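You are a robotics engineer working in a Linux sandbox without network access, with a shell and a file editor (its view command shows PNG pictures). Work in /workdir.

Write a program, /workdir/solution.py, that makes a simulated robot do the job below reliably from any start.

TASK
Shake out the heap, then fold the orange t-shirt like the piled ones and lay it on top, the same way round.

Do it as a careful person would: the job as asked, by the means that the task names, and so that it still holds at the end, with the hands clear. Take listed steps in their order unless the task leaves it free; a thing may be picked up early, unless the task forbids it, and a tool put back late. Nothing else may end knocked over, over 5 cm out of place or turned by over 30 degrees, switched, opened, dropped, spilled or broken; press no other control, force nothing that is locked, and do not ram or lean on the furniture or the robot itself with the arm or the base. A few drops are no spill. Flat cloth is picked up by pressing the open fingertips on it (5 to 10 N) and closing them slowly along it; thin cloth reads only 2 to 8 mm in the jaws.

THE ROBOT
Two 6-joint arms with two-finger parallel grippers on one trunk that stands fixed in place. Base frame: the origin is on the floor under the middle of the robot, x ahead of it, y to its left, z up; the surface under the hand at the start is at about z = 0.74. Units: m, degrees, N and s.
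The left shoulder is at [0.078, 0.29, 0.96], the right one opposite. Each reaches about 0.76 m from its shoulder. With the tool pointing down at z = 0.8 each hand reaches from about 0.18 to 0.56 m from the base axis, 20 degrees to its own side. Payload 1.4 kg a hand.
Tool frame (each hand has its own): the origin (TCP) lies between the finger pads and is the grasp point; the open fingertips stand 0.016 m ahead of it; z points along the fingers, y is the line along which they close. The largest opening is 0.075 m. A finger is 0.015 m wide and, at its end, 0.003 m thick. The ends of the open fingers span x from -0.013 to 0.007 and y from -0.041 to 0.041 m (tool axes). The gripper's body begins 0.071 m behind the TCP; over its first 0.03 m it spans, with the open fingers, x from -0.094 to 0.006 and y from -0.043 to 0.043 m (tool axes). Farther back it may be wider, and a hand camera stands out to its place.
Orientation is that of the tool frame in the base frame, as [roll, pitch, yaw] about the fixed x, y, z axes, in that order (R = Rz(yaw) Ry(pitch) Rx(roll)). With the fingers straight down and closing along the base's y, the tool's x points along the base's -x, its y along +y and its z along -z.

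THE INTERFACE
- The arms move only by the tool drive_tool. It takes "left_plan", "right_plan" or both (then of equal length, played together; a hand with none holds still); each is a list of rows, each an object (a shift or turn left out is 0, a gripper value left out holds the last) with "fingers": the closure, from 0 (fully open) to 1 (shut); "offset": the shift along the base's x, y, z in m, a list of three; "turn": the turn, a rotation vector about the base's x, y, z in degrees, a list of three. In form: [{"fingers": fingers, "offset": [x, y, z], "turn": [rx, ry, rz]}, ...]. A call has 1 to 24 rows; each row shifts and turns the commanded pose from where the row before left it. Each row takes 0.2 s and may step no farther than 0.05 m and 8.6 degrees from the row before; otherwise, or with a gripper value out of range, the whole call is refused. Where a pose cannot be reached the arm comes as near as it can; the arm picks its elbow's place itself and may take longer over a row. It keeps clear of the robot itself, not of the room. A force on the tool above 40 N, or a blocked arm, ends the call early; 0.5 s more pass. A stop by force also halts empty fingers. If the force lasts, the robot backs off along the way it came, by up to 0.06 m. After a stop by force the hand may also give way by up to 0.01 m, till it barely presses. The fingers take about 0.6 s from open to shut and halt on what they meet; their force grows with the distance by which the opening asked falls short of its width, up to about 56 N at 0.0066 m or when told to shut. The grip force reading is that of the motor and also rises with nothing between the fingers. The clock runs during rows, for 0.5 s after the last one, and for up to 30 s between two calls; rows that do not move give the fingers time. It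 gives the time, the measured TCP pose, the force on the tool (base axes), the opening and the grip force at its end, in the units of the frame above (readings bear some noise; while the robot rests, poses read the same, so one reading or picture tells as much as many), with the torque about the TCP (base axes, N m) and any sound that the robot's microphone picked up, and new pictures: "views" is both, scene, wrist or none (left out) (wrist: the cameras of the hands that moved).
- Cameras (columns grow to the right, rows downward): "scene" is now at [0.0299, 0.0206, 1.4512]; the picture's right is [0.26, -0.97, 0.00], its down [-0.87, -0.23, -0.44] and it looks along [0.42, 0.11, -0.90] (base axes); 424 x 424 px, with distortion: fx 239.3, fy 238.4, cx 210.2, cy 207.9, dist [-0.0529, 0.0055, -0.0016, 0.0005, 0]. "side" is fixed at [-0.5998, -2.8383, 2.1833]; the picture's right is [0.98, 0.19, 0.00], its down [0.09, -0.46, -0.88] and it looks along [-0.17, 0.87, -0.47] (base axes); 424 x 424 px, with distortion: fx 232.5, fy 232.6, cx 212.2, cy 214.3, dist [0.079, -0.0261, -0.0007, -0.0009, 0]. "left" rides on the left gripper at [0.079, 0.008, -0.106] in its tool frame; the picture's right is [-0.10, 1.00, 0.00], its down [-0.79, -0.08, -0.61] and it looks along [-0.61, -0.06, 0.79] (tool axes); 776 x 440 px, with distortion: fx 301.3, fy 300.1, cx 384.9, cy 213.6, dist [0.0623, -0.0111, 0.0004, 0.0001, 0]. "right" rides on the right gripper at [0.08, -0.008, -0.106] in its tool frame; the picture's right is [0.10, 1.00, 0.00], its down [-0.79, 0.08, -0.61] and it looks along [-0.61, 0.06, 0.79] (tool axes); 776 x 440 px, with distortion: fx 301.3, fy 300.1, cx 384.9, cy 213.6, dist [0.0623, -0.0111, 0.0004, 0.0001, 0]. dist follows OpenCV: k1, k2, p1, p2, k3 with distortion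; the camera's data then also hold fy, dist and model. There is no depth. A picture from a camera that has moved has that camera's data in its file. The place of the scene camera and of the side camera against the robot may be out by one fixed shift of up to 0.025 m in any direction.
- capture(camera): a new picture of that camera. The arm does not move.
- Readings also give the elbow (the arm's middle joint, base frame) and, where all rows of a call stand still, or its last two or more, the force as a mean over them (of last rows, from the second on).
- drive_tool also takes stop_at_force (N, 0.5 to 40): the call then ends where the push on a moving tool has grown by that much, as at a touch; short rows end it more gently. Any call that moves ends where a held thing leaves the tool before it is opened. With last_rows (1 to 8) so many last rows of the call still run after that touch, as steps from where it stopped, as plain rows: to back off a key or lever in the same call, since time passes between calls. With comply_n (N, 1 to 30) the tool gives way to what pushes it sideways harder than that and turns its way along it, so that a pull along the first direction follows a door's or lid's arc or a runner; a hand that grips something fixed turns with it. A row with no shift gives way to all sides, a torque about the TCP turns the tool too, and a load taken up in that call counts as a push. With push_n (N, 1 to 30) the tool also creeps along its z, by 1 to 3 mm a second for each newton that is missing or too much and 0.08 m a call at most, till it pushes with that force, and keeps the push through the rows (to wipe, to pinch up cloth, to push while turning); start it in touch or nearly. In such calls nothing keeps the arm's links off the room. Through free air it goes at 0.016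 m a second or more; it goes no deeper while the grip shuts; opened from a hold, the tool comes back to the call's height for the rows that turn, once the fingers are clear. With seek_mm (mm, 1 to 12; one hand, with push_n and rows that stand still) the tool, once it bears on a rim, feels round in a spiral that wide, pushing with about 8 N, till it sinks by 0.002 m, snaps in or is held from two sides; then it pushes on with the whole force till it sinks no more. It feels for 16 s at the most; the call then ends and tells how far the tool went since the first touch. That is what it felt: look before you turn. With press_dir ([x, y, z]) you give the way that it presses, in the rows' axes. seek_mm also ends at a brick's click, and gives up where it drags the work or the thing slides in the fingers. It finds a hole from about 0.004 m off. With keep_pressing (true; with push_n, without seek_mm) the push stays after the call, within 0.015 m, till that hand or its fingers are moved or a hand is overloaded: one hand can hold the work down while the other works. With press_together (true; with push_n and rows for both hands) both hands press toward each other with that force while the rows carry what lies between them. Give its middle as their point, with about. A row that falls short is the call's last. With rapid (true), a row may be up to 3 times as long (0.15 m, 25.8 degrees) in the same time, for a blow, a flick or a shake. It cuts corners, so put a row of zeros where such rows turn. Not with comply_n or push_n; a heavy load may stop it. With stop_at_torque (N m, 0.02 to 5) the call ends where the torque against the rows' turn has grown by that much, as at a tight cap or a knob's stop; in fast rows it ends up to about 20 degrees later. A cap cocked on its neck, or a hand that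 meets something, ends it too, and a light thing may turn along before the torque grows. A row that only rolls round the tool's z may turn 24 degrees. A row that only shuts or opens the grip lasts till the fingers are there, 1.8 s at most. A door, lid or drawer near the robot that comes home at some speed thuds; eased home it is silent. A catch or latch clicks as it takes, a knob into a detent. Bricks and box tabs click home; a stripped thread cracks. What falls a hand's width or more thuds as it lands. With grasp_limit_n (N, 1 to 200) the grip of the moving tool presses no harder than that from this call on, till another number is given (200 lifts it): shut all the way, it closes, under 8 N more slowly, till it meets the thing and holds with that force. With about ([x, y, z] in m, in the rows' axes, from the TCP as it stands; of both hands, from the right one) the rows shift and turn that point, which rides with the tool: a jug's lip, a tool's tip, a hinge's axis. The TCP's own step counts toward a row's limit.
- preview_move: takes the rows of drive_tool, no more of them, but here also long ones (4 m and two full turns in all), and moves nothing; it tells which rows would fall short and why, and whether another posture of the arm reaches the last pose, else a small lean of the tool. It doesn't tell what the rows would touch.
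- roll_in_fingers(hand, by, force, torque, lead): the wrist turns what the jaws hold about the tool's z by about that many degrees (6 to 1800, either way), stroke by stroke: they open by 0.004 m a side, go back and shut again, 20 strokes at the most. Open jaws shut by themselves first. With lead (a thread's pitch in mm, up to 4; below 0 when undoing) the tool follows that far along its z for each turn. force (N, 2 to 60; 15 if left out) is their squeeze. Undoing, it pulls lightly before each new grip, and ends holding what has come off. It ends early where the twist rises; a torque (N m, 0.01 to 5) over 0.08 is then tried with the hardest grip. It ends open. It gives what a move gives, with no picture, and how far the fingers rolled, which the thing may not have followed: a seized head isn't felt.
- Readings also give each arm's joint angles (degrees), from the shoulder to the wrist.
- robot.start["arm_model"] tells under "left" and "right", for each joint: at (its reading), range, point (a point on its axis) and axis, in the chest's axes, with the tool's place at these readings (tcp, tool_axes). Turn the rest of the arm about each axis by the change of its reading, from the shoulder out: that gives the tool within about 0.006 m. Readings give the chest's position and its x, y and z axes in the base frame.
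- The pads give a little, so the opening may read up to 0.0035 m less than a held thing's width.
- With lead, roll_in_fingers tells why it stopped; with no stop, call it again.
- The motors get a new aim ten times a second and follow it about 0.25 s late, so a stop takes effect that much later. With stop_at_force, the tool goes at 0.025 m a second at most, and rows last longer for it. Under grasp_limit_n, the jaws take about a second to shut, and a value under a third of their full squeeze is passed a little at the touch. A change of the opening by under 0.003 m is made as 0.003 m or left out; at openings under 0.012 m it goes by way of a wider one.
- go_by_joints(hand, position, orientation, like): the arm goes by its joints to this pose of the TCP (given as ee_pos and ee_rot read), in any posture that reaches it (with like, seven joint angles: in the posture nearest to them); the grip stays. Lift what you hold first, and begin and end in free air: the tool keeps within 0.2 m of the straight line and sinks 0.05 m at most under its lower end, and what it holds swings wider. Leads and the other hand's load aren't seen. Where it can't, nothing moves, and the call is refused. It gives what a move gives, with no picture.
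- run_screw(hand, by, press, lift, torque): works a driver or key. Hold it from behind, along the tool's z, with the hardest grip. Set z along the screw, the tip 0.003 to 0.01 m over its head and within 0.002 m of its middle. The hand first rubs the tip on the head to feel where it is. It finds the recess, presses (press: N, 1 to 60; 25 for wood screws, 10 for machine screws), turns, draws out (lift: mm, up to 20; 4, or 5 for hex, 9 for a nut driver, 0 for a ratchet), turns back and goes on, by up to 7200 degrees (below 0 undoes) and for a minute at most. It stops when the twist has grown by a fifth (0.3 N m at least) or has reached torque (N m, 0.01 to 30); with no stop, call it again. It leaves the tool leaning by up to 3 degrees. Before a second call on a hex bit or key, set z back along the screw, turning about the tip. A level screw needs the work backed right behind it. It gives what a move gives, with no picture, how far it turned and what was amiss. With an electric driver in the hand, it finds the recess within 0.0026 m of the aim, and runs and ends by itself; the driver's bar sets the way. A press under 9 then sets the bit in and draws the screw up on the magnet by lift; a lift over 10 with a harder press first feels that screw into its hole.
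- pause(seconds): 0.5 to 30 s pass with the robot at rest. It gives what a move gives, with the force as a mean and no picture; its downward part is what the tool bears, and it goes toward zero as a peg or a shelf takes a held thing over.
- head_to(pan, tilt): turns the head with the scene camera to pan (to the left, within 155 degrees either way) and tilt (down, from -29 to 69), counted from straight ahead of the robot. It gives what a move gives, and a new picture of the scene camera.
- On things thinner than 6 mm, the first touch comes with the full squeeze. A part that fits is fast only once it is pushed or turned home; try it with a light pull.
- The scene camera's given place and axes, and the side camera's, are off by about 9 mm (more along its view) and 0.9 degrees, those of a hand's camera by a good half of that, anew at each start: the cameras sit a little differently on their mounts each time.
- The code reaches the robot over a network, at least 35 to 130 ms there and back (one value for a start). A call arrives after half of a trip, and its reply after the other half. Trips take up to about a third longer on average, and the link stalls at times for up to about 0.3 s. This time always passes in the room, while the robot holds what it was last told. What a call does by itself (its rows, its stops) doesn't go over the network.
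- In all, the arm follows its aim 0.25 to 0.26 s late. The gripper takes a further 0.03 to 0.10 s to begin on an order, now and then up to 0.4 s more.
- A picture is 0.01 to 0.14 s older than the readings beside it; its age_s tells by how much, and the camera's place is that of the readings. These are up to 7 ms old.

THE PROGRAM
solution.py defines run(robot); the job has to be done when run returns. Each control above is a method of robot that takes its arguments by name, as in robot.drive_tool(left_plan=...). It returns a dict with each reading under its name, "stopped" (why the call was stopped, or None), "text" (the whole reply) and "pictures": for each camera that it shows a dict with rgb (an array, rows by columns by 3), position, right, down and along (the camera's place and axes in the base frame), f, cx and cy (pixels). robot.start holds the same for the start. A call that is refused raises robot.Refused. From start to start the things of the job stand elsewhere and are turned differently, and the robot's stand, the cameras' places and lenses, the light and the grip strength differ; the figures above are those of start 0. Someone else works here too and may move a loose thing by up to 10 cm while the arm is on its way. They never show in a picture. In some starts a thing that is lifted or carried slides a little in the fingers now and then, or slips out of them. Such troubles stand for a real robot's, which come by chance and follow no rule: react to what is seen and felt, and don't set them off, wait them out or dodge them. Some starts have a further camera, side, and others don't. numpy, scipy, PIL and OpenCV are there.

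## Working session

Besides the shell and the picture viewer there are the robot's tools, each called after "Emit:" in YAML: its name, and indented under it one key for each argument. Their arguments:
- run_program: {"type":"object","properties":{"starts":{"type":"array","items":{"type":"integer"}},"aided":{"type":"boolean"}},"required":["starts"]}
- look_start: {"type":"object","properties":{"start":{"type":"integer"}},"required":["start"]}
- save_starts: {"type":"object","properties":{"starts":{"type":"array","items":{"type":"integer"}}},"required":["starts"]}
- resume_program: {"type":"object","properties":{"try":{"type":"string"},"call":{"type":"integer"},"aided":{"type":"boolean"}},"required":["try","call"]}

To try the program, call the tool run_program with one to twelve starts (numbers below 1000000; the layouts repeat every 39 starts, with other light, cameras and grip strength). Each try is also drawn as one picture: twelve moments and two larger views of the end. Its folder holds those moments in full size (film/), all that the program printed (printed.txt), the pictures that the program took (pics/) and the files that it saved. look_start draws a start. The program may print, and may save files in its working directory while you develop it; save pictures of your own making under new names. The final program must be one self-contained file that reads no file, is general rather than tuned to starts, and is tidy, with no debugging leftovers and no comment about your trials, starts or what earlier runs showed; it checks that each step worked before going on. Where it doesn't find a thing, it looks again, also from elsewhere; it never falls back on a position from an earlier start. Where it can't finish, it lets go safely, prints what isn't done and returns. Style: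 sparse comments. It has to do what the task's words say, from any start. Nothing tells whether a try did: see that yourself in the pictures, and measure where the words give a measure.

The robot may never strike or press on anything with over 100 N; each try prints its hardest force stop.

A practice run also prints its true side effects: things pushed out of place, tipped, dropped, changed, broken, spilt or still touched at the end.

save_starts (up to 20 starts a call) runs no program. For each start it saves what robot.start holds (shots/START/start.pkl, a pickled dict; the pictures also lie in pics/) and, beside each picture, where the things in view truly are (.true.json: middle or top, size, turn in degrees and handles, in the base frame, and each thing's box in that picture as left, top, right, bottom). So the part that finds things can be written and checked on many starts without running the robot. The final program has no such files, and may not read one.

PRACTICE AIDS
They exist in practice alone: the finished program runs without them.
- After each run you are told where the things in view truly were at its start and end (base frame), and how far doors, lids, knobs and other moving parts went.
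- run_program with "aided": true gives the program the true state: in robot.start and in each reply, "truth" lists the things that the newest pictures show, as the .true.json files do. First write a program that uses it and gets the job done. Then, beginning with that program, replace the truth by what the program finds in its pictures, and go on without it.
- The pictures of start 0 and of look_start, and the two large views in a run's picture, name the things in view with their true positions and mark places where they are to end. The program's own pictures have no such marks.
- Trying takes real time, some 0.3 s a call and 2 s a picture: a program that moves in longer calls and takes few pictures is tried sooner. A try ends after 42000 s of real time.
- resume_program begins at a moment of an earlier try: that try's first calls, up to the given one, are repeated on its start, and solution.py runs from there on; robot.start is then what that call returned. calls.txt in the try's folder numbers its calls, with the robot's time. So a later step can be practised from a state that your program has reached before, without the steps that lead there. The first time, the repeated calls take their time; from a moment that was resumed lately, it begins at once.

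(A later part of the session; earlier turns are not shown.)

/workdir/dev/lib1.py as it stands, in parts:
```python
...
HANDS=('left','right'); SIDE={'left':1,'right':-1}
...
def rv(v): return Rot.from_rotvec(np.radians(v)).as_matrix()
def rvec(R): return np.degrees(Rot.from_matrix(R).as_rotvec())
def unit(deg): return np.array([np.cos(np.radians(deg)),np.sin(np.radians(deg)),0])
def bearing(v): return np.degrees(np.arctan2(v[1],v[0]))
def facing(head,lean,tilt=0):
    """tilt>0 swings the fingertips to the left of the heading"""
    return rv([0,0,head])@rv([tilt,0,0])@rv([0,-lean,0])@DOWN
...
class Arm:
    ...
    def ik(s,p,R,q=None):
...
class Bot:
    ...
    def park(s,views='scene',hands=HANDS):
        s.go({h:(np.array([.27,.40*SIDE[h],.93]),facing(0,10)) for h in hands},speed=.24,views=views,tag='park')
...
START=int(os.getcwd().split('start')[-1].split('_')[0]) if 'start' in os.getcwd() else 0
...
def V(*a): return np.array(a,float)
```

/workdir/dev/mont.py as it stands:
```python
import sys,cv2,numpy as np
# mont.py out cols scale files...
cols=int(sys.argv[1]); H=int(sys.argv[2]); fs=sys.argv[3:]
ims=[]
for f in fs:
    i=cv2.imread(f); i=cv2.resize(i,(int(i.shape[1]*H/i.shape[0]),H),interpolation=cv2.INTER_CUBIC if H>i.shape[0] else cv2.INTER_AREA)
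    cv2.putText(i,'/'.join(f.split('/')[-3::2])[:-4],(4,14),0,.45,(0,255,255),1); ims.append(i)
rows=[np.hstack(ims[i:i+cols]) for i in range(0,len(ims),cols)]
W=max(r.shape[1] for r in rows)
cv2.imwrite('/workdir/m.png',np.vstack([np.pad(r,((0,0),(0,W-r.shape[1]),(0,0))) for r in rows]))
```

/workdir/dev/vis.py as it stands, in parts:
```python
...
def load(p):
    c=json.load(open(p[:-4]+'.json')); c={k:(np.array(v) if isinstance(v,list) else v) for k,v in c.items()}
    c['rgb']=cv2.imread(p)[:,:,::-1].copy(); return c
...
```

View /workdir/m.png

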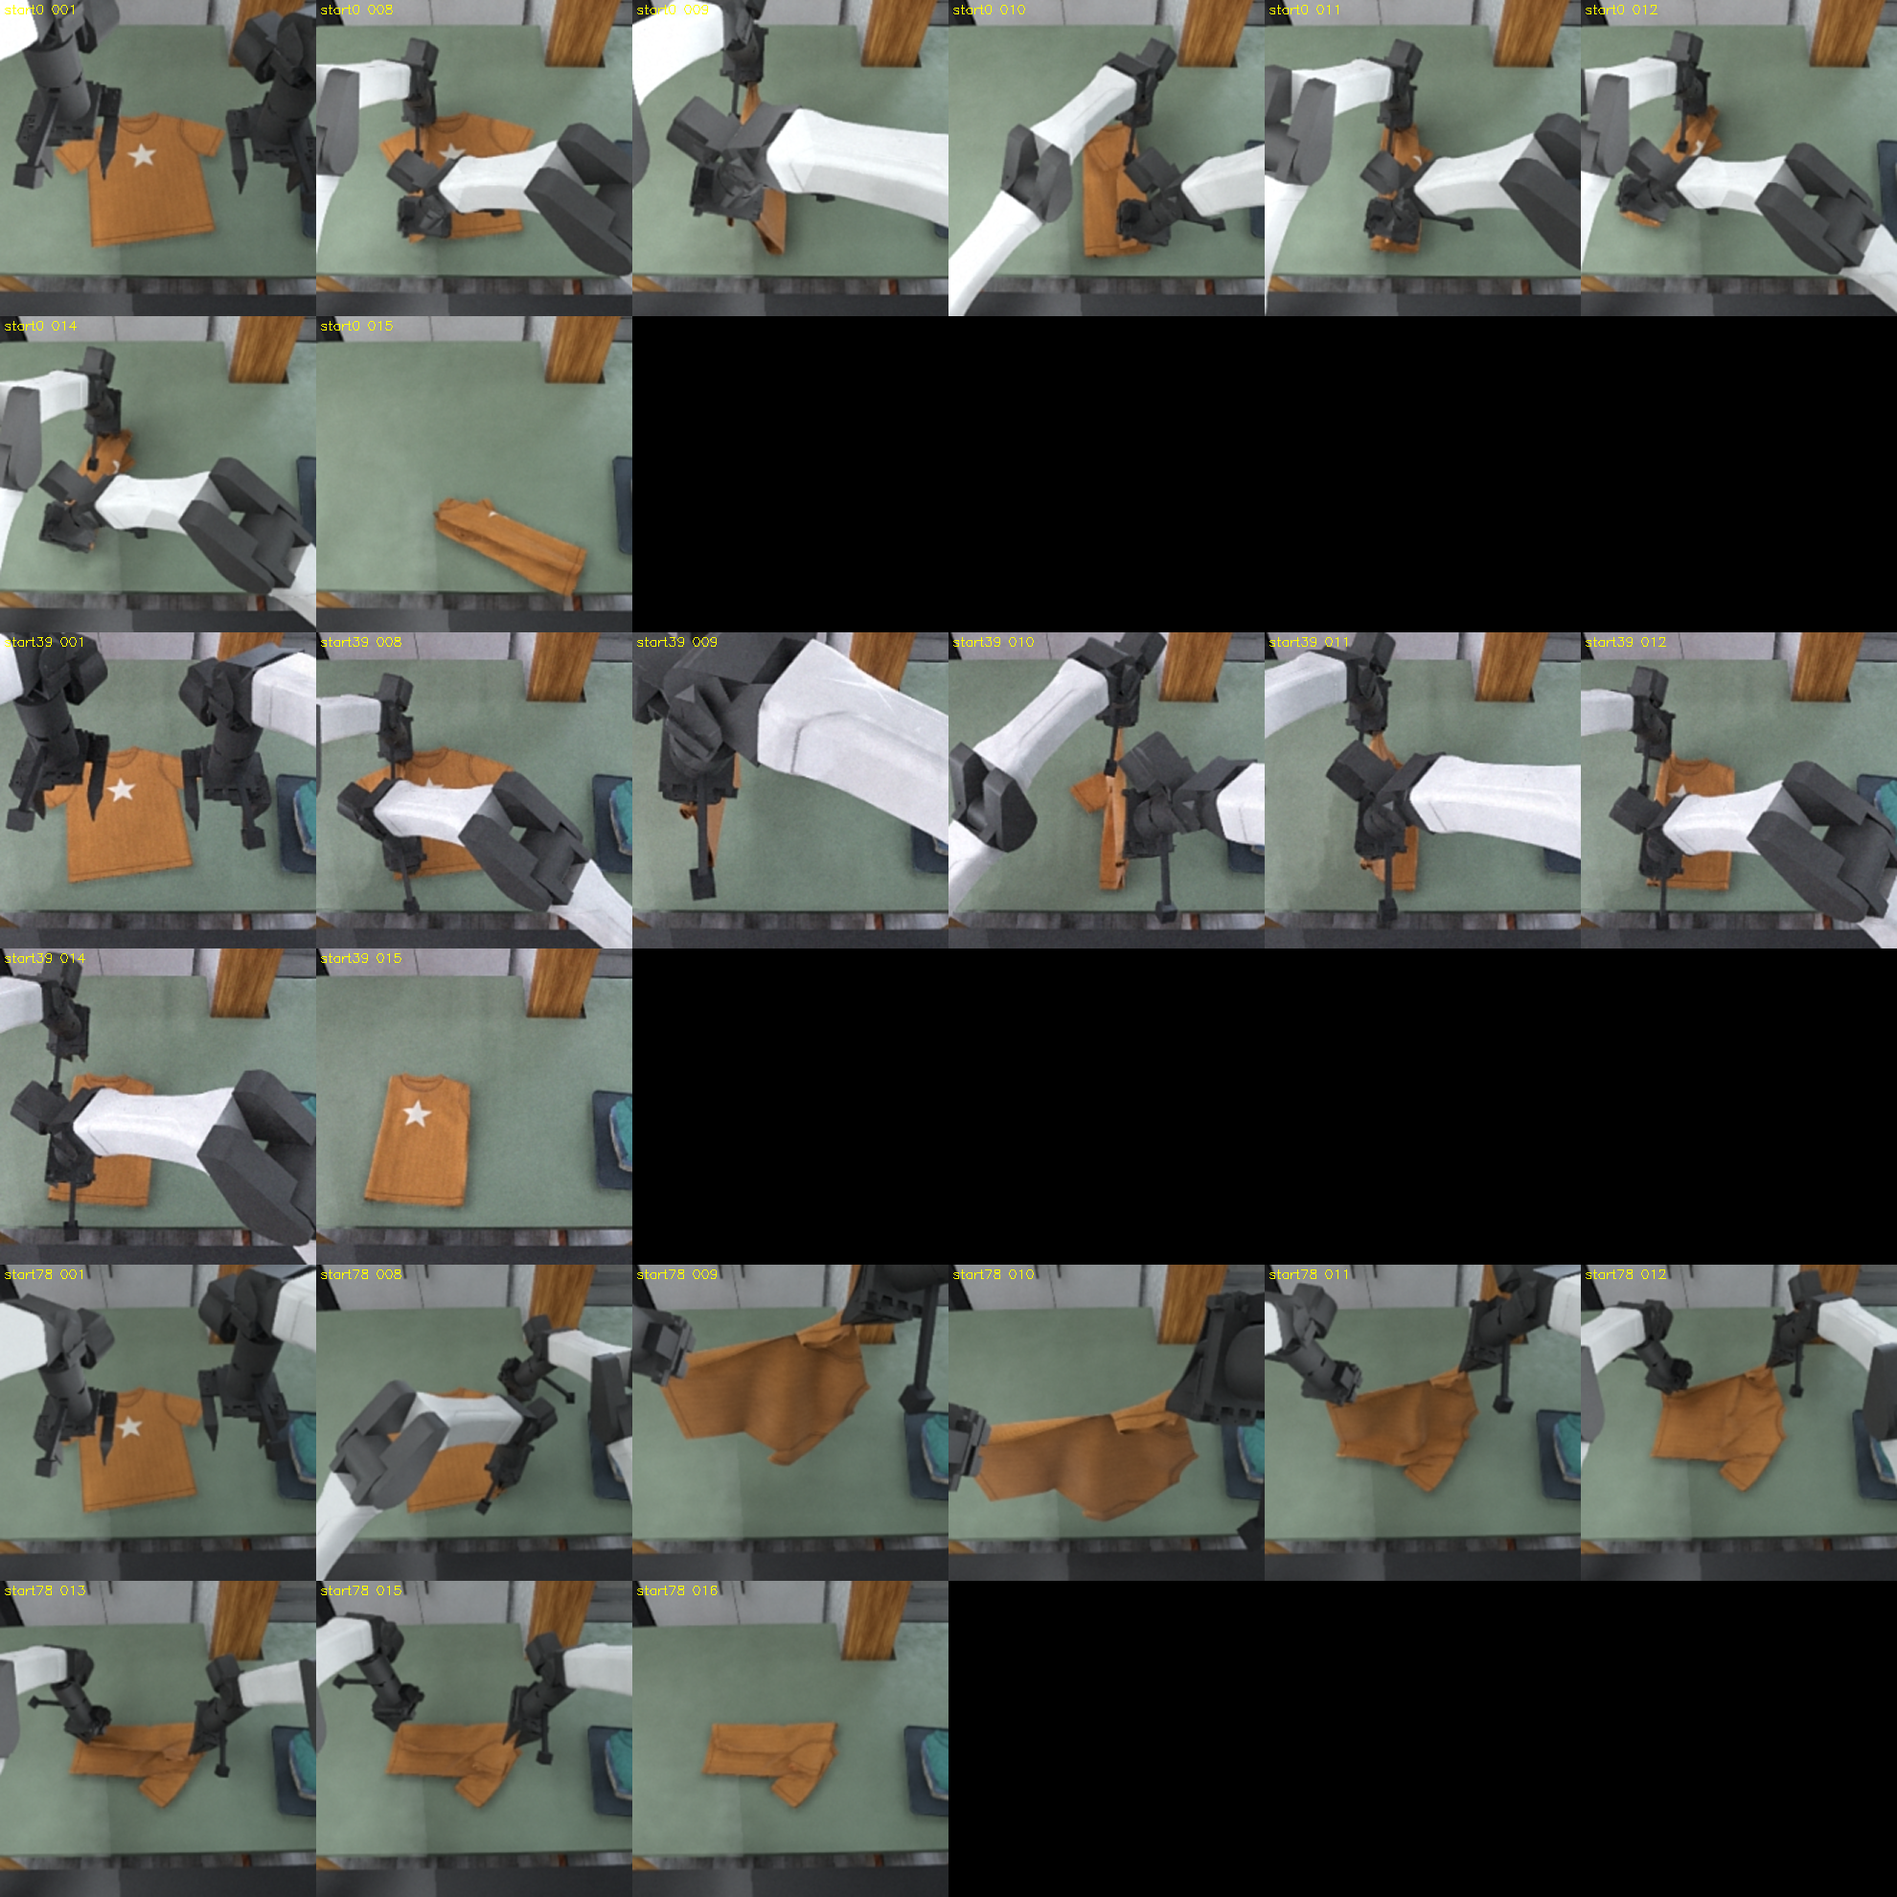

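```bash
cd /workdir; d=runs/009_start39; grep -E "truth|^[a-z]" $d/log.txt | cut -c1-250;  python3 dev/vis.py $d/pics/015_scene.png; cp m.png top.png; ls $d/pics | grep png | tr '\n' ' '; python3 dev/mont.py 3 370 $d/pics/00{6_left,7_right,8_right}.png $d/pics/0{08_left,09_left,09_right}.png $d/pics/01{0,2}_{left,right}.png $d/pics/014_right.png /workdir/top.png runs/009_start0/pics/0{07,08,09,10,12,14}_right.png
```

```text
   truth {'centre': [0.484, 0.076, 0.742], 'top_z': 0.749, 'own_corners': [[0.283, 0.18, 0.742], [0.325, -0.085, 0.744], [0.602, -0.117, 0.743], [0.538, 0.296, 0.743]], 'lies_open': 1.0, 'neck': [0.643, 0.1, 0.742]}
go         t=3.6 real=2 stopped in row 9 (left hand): the arm was blocked (arm near the other arm); the commanded pose is now the measured one
over       t=4.8 real=3 
press      t=6.9 real=10 
close      t=14.3 real=62 
lift       t=16.9 real=80 
   truth {'centre': [0.452, 0.121, 0.967], 'top_z': 1.076, 'own_corners': [[0.276, 0.132, 1.025], [0.262, 0.127, 0.877], [0.523, 0.113, 0.78], [0.543, 0.137, 0.934]], 'lies_open': 0.12, 'neck': [0.613, 0.12, 0.982]}
lay1       t=19.1 real=93 
   truth {'centre': [0.452, -0.028, 0.818], 'top_z': 0.909, 'own_corners': [[0.273, -0.029, 0.855], [0.27, -0.006, 0.742], [0.529, 0.076, 0.744], [0.546, -0.014, 0.782]], 'lies_open': 0.27, 'neck': [0.612, -0.039, 0.833]}
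lay2       t=20.9 real=104 
   truth {'centre': [0.451, 0.074, 0.804], 'top_z': 0.896, 'own_corners': [[0.273, 0.098, 0.844], [0.265, 0.009, 0.747], [0.528, 0.078, 0.741], [0.542, 0.12, 0.758]], 'lies_open': 0.39, 'neck': [0.611, 0.083, 0.805]}
lay3       t=22.7 real=116 
   truth {'centre': [0.453, 0.112, 0.751], 'top_z': 0.787, 'own_corners': [[0.276, 0.176, 0.742], [0.268, 0.013, 0.749], [0.529, 0.079, 0.741], [0.526, 0.125, 0.741]], 'lies_open': 0.64, 'neck': [0.612, 0.124, 0.742]}
open       t=24.6 real=126 
up         t=25.8 real=128 
park       t=29.0 real=130 
   truth {'centre': [0.453, 0.118, 0.746], 'top_z': 0.76, 'own_corners': [[0.279, 0.18, 0.742], [0.267, 0.013, 0.748], [0.529, 0.079, 0.741], [0.525, 0.125, 0.741]], 'lies_open': 0.72, 'neck': [0.611, 0.126, 0.742]}
000_left.png 000_right.png 000_scene.png 000_side.png 001_scene.png 006_left.png 007_right.png 008_left.png 008_right.png 008_scene.png 009_left.png 009_right.png 009_scene.png 010_left.png 010_right.png 010_scene.png 011_left.png 011_right.png 011_scene.png 012_left.png 012_right.png 012_scene.png 014_left.png 014_right.png 014_scene.png 015_scene.png 
```

View /workdir/m.png

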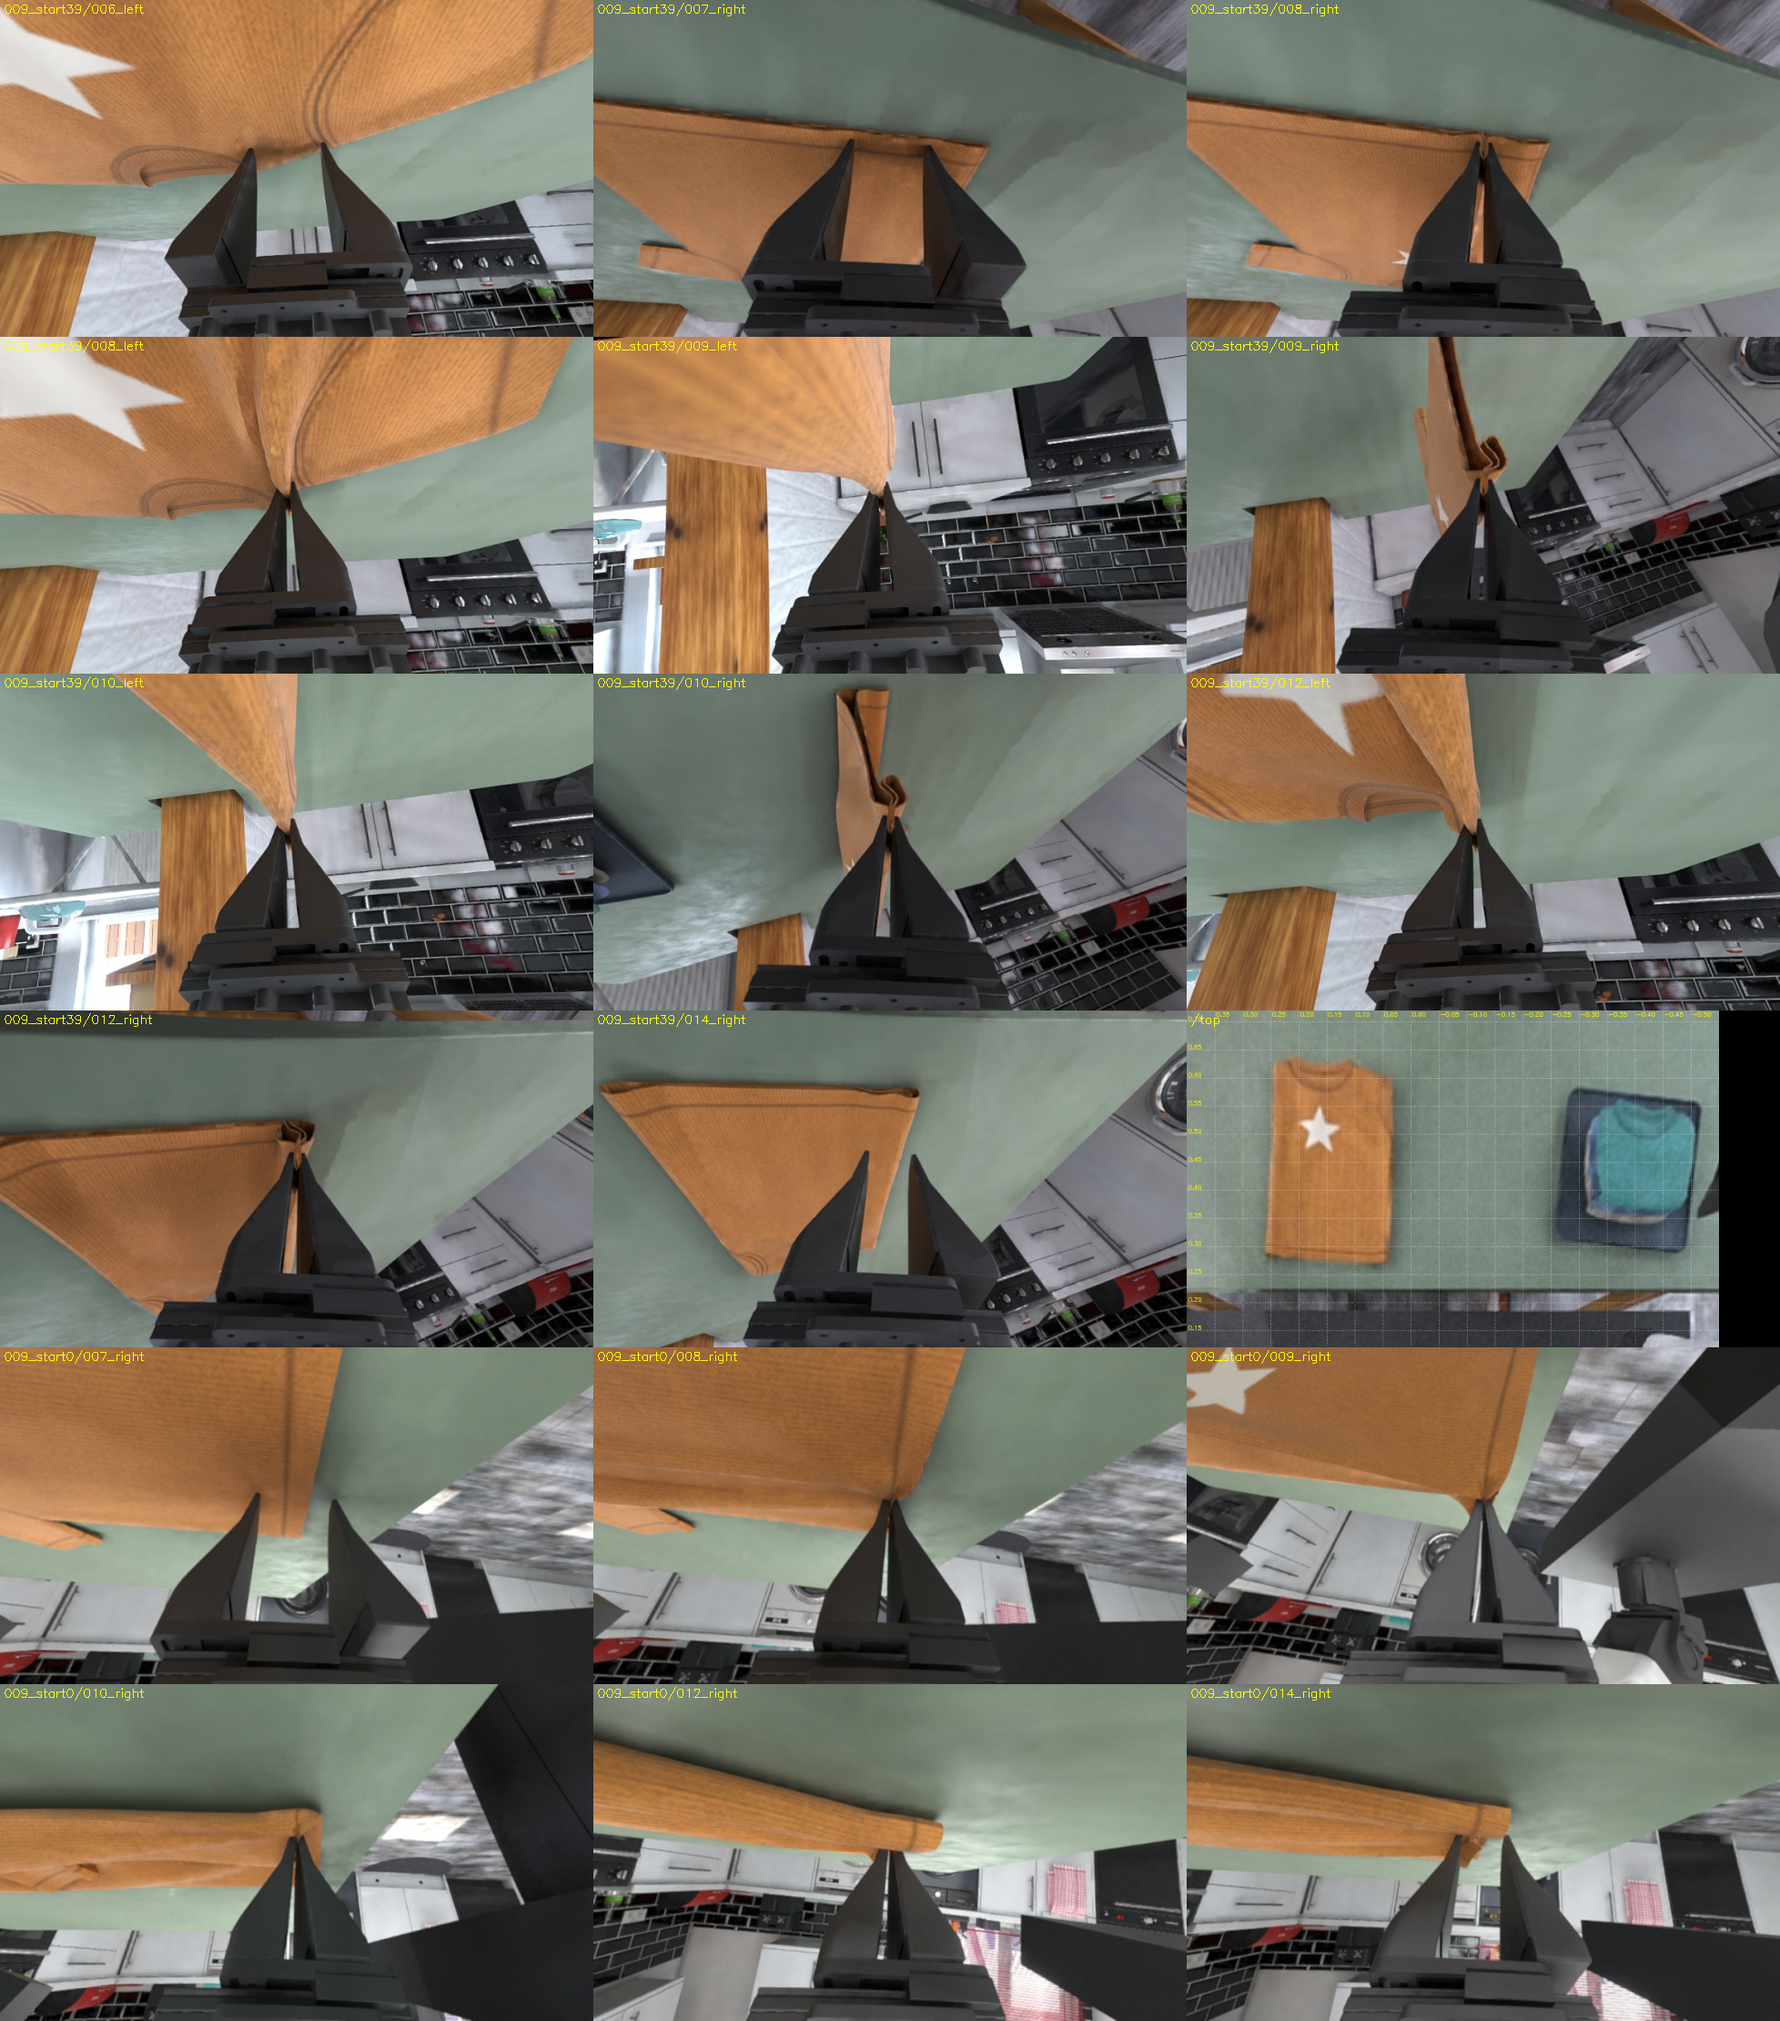

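```bash
cd /workdir; cat > dev/e6.py <<'E'
def run(robot):
    b=Bot(robot); b.park(views=None); rng=np.random.default_rng(START); D=[]
    t0=time.time()
    while len(D)<350 and time.time()-t0<500:
        c=V(rng.uniform(.28,.55),rng.uniform(-.25,.2),rng.uniform(.76,1.05)); a=rng.uniform(-10,170); d=rng.uniform(.03,.16)
        tg={}
        for h in HANDS:
            p=c+SIDE[h]*unit(a)*d+UP*rng.normal()*.02
            az=bearing(p-V(.06,.3*SIDE[h],0))
            tg[h]=(p,rv(unit(az-90)*rng.uniform(0,55))@rv(unit(az)*rng.normal()*15)@facing(az+rng.uniform(-90,90),0))
        if max(b.arm[h].ik(*tg[h])[1] for h in HANDS)>1e-3: continue
        # first row: 0.12 m back from the target along each arm, then small steps
        st=[{h:(tg[h][0]+SIDE[h]*V(-.02*SIDE[h],.2,0)*(1-s),tg[h][1]) for h in HANDS} for s in np.linspace(0,1,21)]
        if max(b.arm[h].ik(*s[h])[1] for h in HANDS for s in st[::5])>1e-3: continue
        plans={}
        for h in HANDS:
            p0,R0=b.cmd[h]; rows=[]
            for s in st:
                p,R=s[h]; rows.append({'offset':(p-TIP*R[:,2]-p0+TIP*R0[:,2]).tolist(),'turn':rvec(R@R0.T).tolist()}); p0,R0=p,R
            plans[h+'_plan']=rows
        try: D.append((st,robot.preview_move(**plans)['text']))
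        except Exception as e: print(e)
    pickle.dump((robot.start['arm_model'],D),open('data.pkl','wb'))
    print(len(D),time.time()-t0)
E
cat dev/lib1.py dev/e6.py > solution.py
```

```text
(no output)
```

Emit:
run_program:
  starts: [0,1]
  aided: true

```text
start 0: the program ran to its end; ended at 23 s after 351 calls; force stops 0; side effects: none; picture: runs/010_start0/film.png
truly, at the start (base frame, m): orange baby t-shirt middle [0.484, 0.076, 0.742], its own corners (two of the hem, then the upper outer ends) [[0.283, 0.18, 0.742], [0.325, -0.085, 0.744], [0.602, -0.117, 0.743], [0.538, 0.296, 0.743]], the middle of its top edge [0.643, 0.1, 0.742], 100% lying open; folded teal t-shirt middle [0.426, -0.403, 0.794], turned -96.0 degrees; folded blue t-shirt middle [0.429, -0.406, 0.774], turned -96.0 degrees; folded cream t-shirt middle [0.426, -0.41, 0.754], turned -97.0 degrees; clothes tray middle [0.428, -0.403, 0.746], turned -96.0 degrees
truly, at the end (base frame, m): orange baby t-shirt middle [0.484, 0.076, 0.742], its own corners (two of the hem, then the upper outer ends) [[0.283, 0.18, 0.742], [0.325, -0.085, 0.744], [0.602, -0.117, 0.743], [0.538, 0.296, 0.743]], the middle of its top edge [0.643, 0.1, 0.742], 100% lying open; folded teal t-shirt middle [0.426, -0.403, 0.794], turned -96.0 degrees; folded blue t-shirt middle [0.429, -0.406, 0.774], turned -96.0 degrees; folded cream t-shirt middle [0.426, -0.41, 0.754], turned -97.0 degrees; clothes tray middle [0.428, -0.403, 0.746], turned -96.0 degrees
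350 51.65426063537598

start 1: the program ran to its end; ended at 37 s after 351 calls; force stops 0; side effects: none; picture: runs/010_start1/film.png
truly, at the start (base frame, m): orange baby t-shirt middle [0.498, 0.038, 0.742], its own corners (two of the hem, then the upper outer ends) [[0.31, 0.165, 0.742], [0.321, -0.104, 0.744], [0.594, -0.167, 0.743], [0.576, 0.251, 0.743]], the middle of its top edge [0.658, 0.045, 0.742], 100% lying open; folded teal t-shirt middle [0.431, -0.394, 0.794], turned -63.0 degrees; folded blue t-shirt middle [0.433, -0.39, 0.774], turned -63.0 degrees; folded cream t-shirt middle [0.432, -0.393, 0.754], turned -64.0 degrees; clothes tray middle [0.432, -0.393, 0.746], turned -63.0 degrees
truly, at the end (base frame, m): orange baby t-shirt middle [0.498, 0.038, 0.742], its own corners (two of the hem, then the upper outer ends) [[0.31, 0.165, 0.742], [0.321, -0.104, 0.744], [0.594, -0.167, 0.743], [0.576, 0.251, 0.743]], the middle of its top edge [0.658, 0.045, 0.742], 100% lying open; folded teal t-shirt middle [0.431, -0.394, 0.794], turned -63.0 degrees; folded blue t-shirt middle [0.433, -0.39, 0.774], turned -63.0 degrees; folded cream t-shirt middle [0.432, -0.393, 0.754], turned -64.0 degrees; clothes tray middle [0.432, -0.393, 0.746], turned -63.0 degrees
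350 58.53029704093933
```

```bash
cd /workdir; python3 -c "
import pickle
m,D=pickle.load(open('runs/010_start0/data.pkl','rb'))
for s,t in D[:12]: print(t[:330],'\n--')
"
```

```text
every row is in reach 
--
every row is in reach 
--
every row is in reach 
--
left hand would fall short: row 1, 2, 3, 4, 5, 6, 7, 8, 9, 10, 11, 12, 13, 14, 15, 16, 17, 18, 19, 20, 21 (row 1: the arm would meet the robot's body; short by 0.024 m and 7.0 degrees; another posture of the arm reaches the last pose) 
--
left hand would fall short: row 20, 21 (row 20: the arm would meet the other arm; short by 0.007 m and 0.0 degrees; another posture of the arm reaches the last pose)
right hand would fall short: row 21 (row 21: the arm would meet the other arm; short by 0.007 m and 0.0 degrees; another posture of the arm reaches the last pose) 
--
every row is in reach 
--
every row is in reach 
--
every row is in reach 
--
every row is in reach 
--
every row is in reach 
--
every row is in reach 
--
left hand would fall short: row 21 (row 21: the arm would meet the other arm; short by 0.005 m and 0.0 degrees; another posture of the arm reaches the last pose) 
--
```

```bash
cd /workdir; ls; ls dev runs; cat dev/lib1.py
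```

```text
dev
m.png
pics
runs
shots
solution.py
start0
top.png
dev:
e1.py
e2.py
e3.py
e4.py
e5.py
e6.py
fitk.py
kin.py
lib0.py
lib1.py
mont.py
sm.py
vis.py

runs:
002_start1
003_start0
004_start0
005_start0
006_start0
006_start1
006_start17
006_start5
007_start0
008_start0
008_start39
008_start78
009_start0
009_start39
009_start78
010_start0
010_start1
import os, time, pickle
import numpy as np, cv2
from scipy.spatial.transform import Rotation as Rot
HANDS=('left','right'); SIDE={'left':1,'right':-1}
DOWN=np.diag([-1.,1,-1]); UP=np.array([0,0,1.]); TABLE=.74; TIP=.016
STIFF=np.array([80,78,80,15,12,12.])
LOG=open('log.txt','w')
def log(*a): print(*a,file=LOG,flush=True)
def rv(v): return Rot.from_rotvec(np.radians(v)).as_matrix()
def rvec(R): return np.degrees(Rot.from_matrix(R).as_rotvec())
def unit(deg): return np.array([np.cos(np.radians(deg)),np.sin(np.radians(deg)),0])
def bearing(v): return np.degrees(np.arctan2(v[1],v[0]))
def facing(head,lean,tilt=0):
    """tilt>0 swings the fingertips to the left of the heading"""
    return rv([0,0,head])@rv([tilt,0,0])@rv([0,-lean,0])@DOWN
def at(p,z): return np.array([p[0],p[1],z])
def blend(a,b,s): return a[0]+(b[0]-a[0])*s, rv(rvec(b[1]@a[1].T)*s)@a[1]
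class Arm:
    def __init__(s,m,chest):
        j=[0,1,3,4,5,6]
        s.at=np.array(m['at'])[j]; s.rng=np.array(m['range'])[j]
        s.pt=np.array(m['point'])[j]+chest; s.ax=np.array(m['axis'])[j]
        s.ax/=np.linalg.norm(s.ax,axis=1)[:,None]
        s.R=Rot.from_matrix(np.array(m['tool_axes']).T).as_matrix(); s.tip=np.array(m['tcp'])+chest+TIP*s.R[:,2]
    def fk(s,q):
        R=np.eye(3); t=np.zeros(3); P=[];A=[]
        for pt,ax,Ri in zip(s.pt,s.ax,rv(s.ax*(q-s.at)[:,None])):
            P.append(R@pt+t);A.append(R@ax)
            t=t+R@(pt-Ri@pt); R=R@Ri
        return R@s.tip+t,R@s.R,np.array(P),np.array(A)
    def ik(s,p,R,q=None):
        q=s.at.copy() if q is None else q.copy()
        for k in range(50):
            pp,RR,P,A=s.fk(q)
            e=np.r_[p-pp,.2*np.radians(rvec(R@RR.T))]
            if np.linalg.norm(e)<2e-4: break
            J=np.vstack([np.cross(A,pp-P).T,.2*A.T])
            dq=np.degrees(J.T@np.linalg.solve(J@J.T+1e-4*np.eye(6),e))
            q=np.clip(q+dq*min(1,20/np.abs(dq).max()),s.rng[:,0],s.rng[:,1])
        return q,np.linalg.norm(e)
    def pressing(s,pose,n):
        q,_=s.ik(*pose); p,R,P,A=s.fk(q)
        p2,R2=s.fk(q+np.degrees(np.cross(A,p-P)@(-n*UP)/STIFF))[:2]
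        return pose[0]+p2-p,R2@R.T@pose[1]
class Bot:
    def __init__(s,robot,model=None):
        s.robot=robot; s.r=robot.start; s.t0=time.time()
        model=robot.start.get('arm_model') or model
        s.arm={h:Arm(model[h],[0,0,.96]) for h in HANDS}
        s.cmd={h:s.pose(h) for h in HANDS}
        s.floor={h:TABLE+.002 for h in HANDS}
    def pose(s,h):
        R=Rot.from_euler('xyz',s.r[h+'_ee_rot'],degrees=True).as_matrix()
        return np.array(s.r[h+'_ee_pos'])+TIP*R[:,2],R
    def log(s,tag='',hands=HANDS):
        r=s.r
        log('%-10s t=%.1f real=%.0f'%(tag,r['time'],time.time()-s.t0),r['stopped'] or '')
        for h in hands:
            p,R=s.pose(h); cp,cR=s.cmd[h]
            log('    ',h[0],p.round(3),'err',((p-cp)*1000).round(0),rvec(R@cR.T).round(0),'F',r.get(h+'_mean force',r[h+'_force']),'gap',r[h+'_finger_gap'],r[h+'_grip_force'])
        if r['stopped']: print(tag,r['stopped'][:150])
    def play(s,steps,views=None,tag='',**k):
        """steps: list of {hand:(tip,R[,fingers])}"""
        for i in range(0,len(steps),24):
            plans={}
            for st in steps[i:i+24]:
                for h,w in st.items():
                    p0,R0=s.cmd[h]; p,R=w[:2]
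                    row={'offset':(p-TIP*R[:,2]-p0+TIP*R0[:,2]).tolist(),'turn':rvec(R@R0.T).tolist()}
                    if len(w)>2 and w[2] is not None: row['fingers']=float(w[2])
                    plans.setdefault(h+'_plan',[]).append(row); s.cmd[h]=(p,R)
            if views and i+24>=len(steps): k['views']=views
            s.r=s.robot.drive_tool(**plans,**k)
            if s.r['stopped']: break
        for h in steps[0]:
            e=max(s.arm[h].ik(*st[h][:2])[1] for st in steps[::3]+steps[-1:])
            if e>.003: log('  !! unreachable',h,round(e,3)); print(tag,'unreachable',h,round(e,3))
        s.log(tag,list(steps[0]))
        if s.r['stopped']:
            for h in steps[0]: s.cmd[h]=s.pose(h)
        return not s.r['stopped']
    def route(s,*ways,speed=.2,rate=40,fingers=None,start=None):
        """ways: dicts hand->pose; resampled to rows at even speed"""
        keys=[dict(start or {h:s.cmd[h] for h in ways[0]})]+list(ways)
        cost=[max(max(np.linalg.norm(b[h][0]-a[h][0])/speed,np.linalg.norm(rvec(b[h][1]@a[h][1].T))/rate,1e-6) for h in b) for a,b in zip(keys,keys[1:])]
        T=np.r_[0,np.cumsum(cost)]; n=max(1,int(np.ceil(T[-1]/.2))); out=[]
        for t in np.linspace(0,T[-1],n+1)[1:]:
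            i=min(np.searchsorted(T,t)-1,len(cost)-1)
            out.append({h:(*blend(keys[i][h],keys[i+1][h],(t-T[i])/cost[i]),fingers) for h in keys[i+1]})
        return out
    def go(s,*ways,views=None,tag='go',hold=0,**k):
        st=s.route(*ways,**k); return s.play(st+st[-1:]*hold,views,tag)
    def pinch(s,tg,opening=.045,force=6,views=None,rows=6):
        f0=1-opening/.075
        s.go({h:(at(p,s.floor[h]+.035),R) for h,(p,R) in tg.items()},fingers=f0,tag='over')
        z={h:s.floor[h] for h in tg}
        for k in range(4):
            aim={h:s.arm[h].pressing((at(p,z[h]),R),force) for h,(p,R) in tg.items()}
            s.go(aim,speed=.07,hold=2,tag='press')
            F={h:s.r.get(h+'_mean force',s.r[h+'_force'])[2] for h in tg}
            if all(force-1.5<f<force+8 for f in F.values()): break
            for h in tg:
                if not force-1.5<F[h]<force+8: z[h]=s.pose(h)[0][2]-(.002 if F[h]<force else 0)
        if views: s.look(views,tg)
        fs=list(np.linspace(f0,.8,rows)[1:])+[1,None]
        s.play([{h:(aim[h][0]+UP*15e-4*(i%2),aim[h][1],f) for h in tg} for i,f in enumerate(fs)],views,'close')
        for h in tg: s.floor[h]=s.pose(h)[0][2]
        return {h:(at(p,s.floor[h]),R) for h,(p,R) in tg.items()}
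    def look(s,views,hands):
        for c in hands: s.robot.capture(camera=c)
    def truth(s):
        for t in s.r.get('truth',[]):
            if 'orange' in t['name']:
                log('   truth',{k:v for k,v in t.items() if k not in('name','corners')}); return t
    def park(s,views='scene',hands=HANDS):
        s.go({h:(np.array([.27,.40*SIDE[h],.93]),facing(0,10)) for h in hands},speed=.24,views=views,tag='park')
MODEL={'left': {'at': [30.82, 15.18, 0.0, 93.37, 70.98, 89.57, 30.6], 'range': [[-148.0, 173.0], [-88.0, 118.0], [0.0, 0.0], [2.0, 175.0], [-88.0, 88.0], [2.0, 178.0], [-118.0, 118.0]], 'point': [[0.06, 0.3, -0.0409], [0.0772, 0.2897, 0.0], [0.0772, 0.2897, 0.0], [0.1365, 0.2543, 0.2548], [0.3524, 0.1256, 0.2337], [0.3868, 0.105, 0.1601], [0.353, 0.1249, 0.1244]], 'axis': [[0.0, 0.0, -1.0], [0.5123, 0.8588, 0.0], [0.0, 0.0, 0.0], [0.5123, 0.8588, 0.0], [0.5123, 0.8588, 0.0], [0.8588, -0.5123, 0.0083], [-0.0033, 0.0107, 0.9999]], 'slides': [False, False, False, False, False, False, False], 'tcp': [0.3095, 0.1236, -0.0067], 'tool_axes': [[-1.0, 0.0037, -0.0033], [0.0038, 0.9999, -0.0107], [0.0033, -0.0107, -0.9999]]}, 'right': {'at': [20.82, 20.2, 0.0, 86.9, 72.87, 89.6, 20.69], 'range': [[-148.0, 173.0], [-88.0, 118.0], [0.0, 0.0], [2.0, 175.0], [-88.0, 88.0], [2.0, 178.0], [-118.0, 118.0]], 'point': [[0.06, -0.3, -0.0409], [0.0787, -0.2929, 0.0], [0.0787, -0.2929, 0.0], [0.1639, -0.2605, 0.2478], [0.3993, -0.171, 0.2331], [0.4362, -0.1569, 0.1591], [0.3992, -0.1707, 0.1238]], 'axis': [[0.0, 0.0, 1.0], [-0.3554, 0.9347, 0.0], [0.0, 0.0, 0.0], [-0.3554, 0.9347, 0.0], [-0.3554, 0.9347, 0.0], [-0.9347, -0.3554, -0.0005], [-0.002, 0.0067, -1.0]], 'slides': [False, False, False, False, False, False, False], 'tcp': [0.355, -0.17, -0.0071], 'tool_axes': [[-1.0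, -0.0023, 0.002], [-0.0023, 1.0, 0.0067], [-0.002, 0.0067, -1.0]]}}

START=int(os.getcwd().split('start')[-1].split('_')[0]) if 'start' in os.getcwd() else 0
def frame(T):
    c=np.array(T['own_corners'])
    hem=(c[0]+c[1])/2; ang=bearing(np.array(T['neck'])-hem); ax=unit(ang); lf=unit(ang+90)
    return ang,(lambda u,v: hem+lf*u+ax*v)
def V(*a): return np.array(a,float)
```

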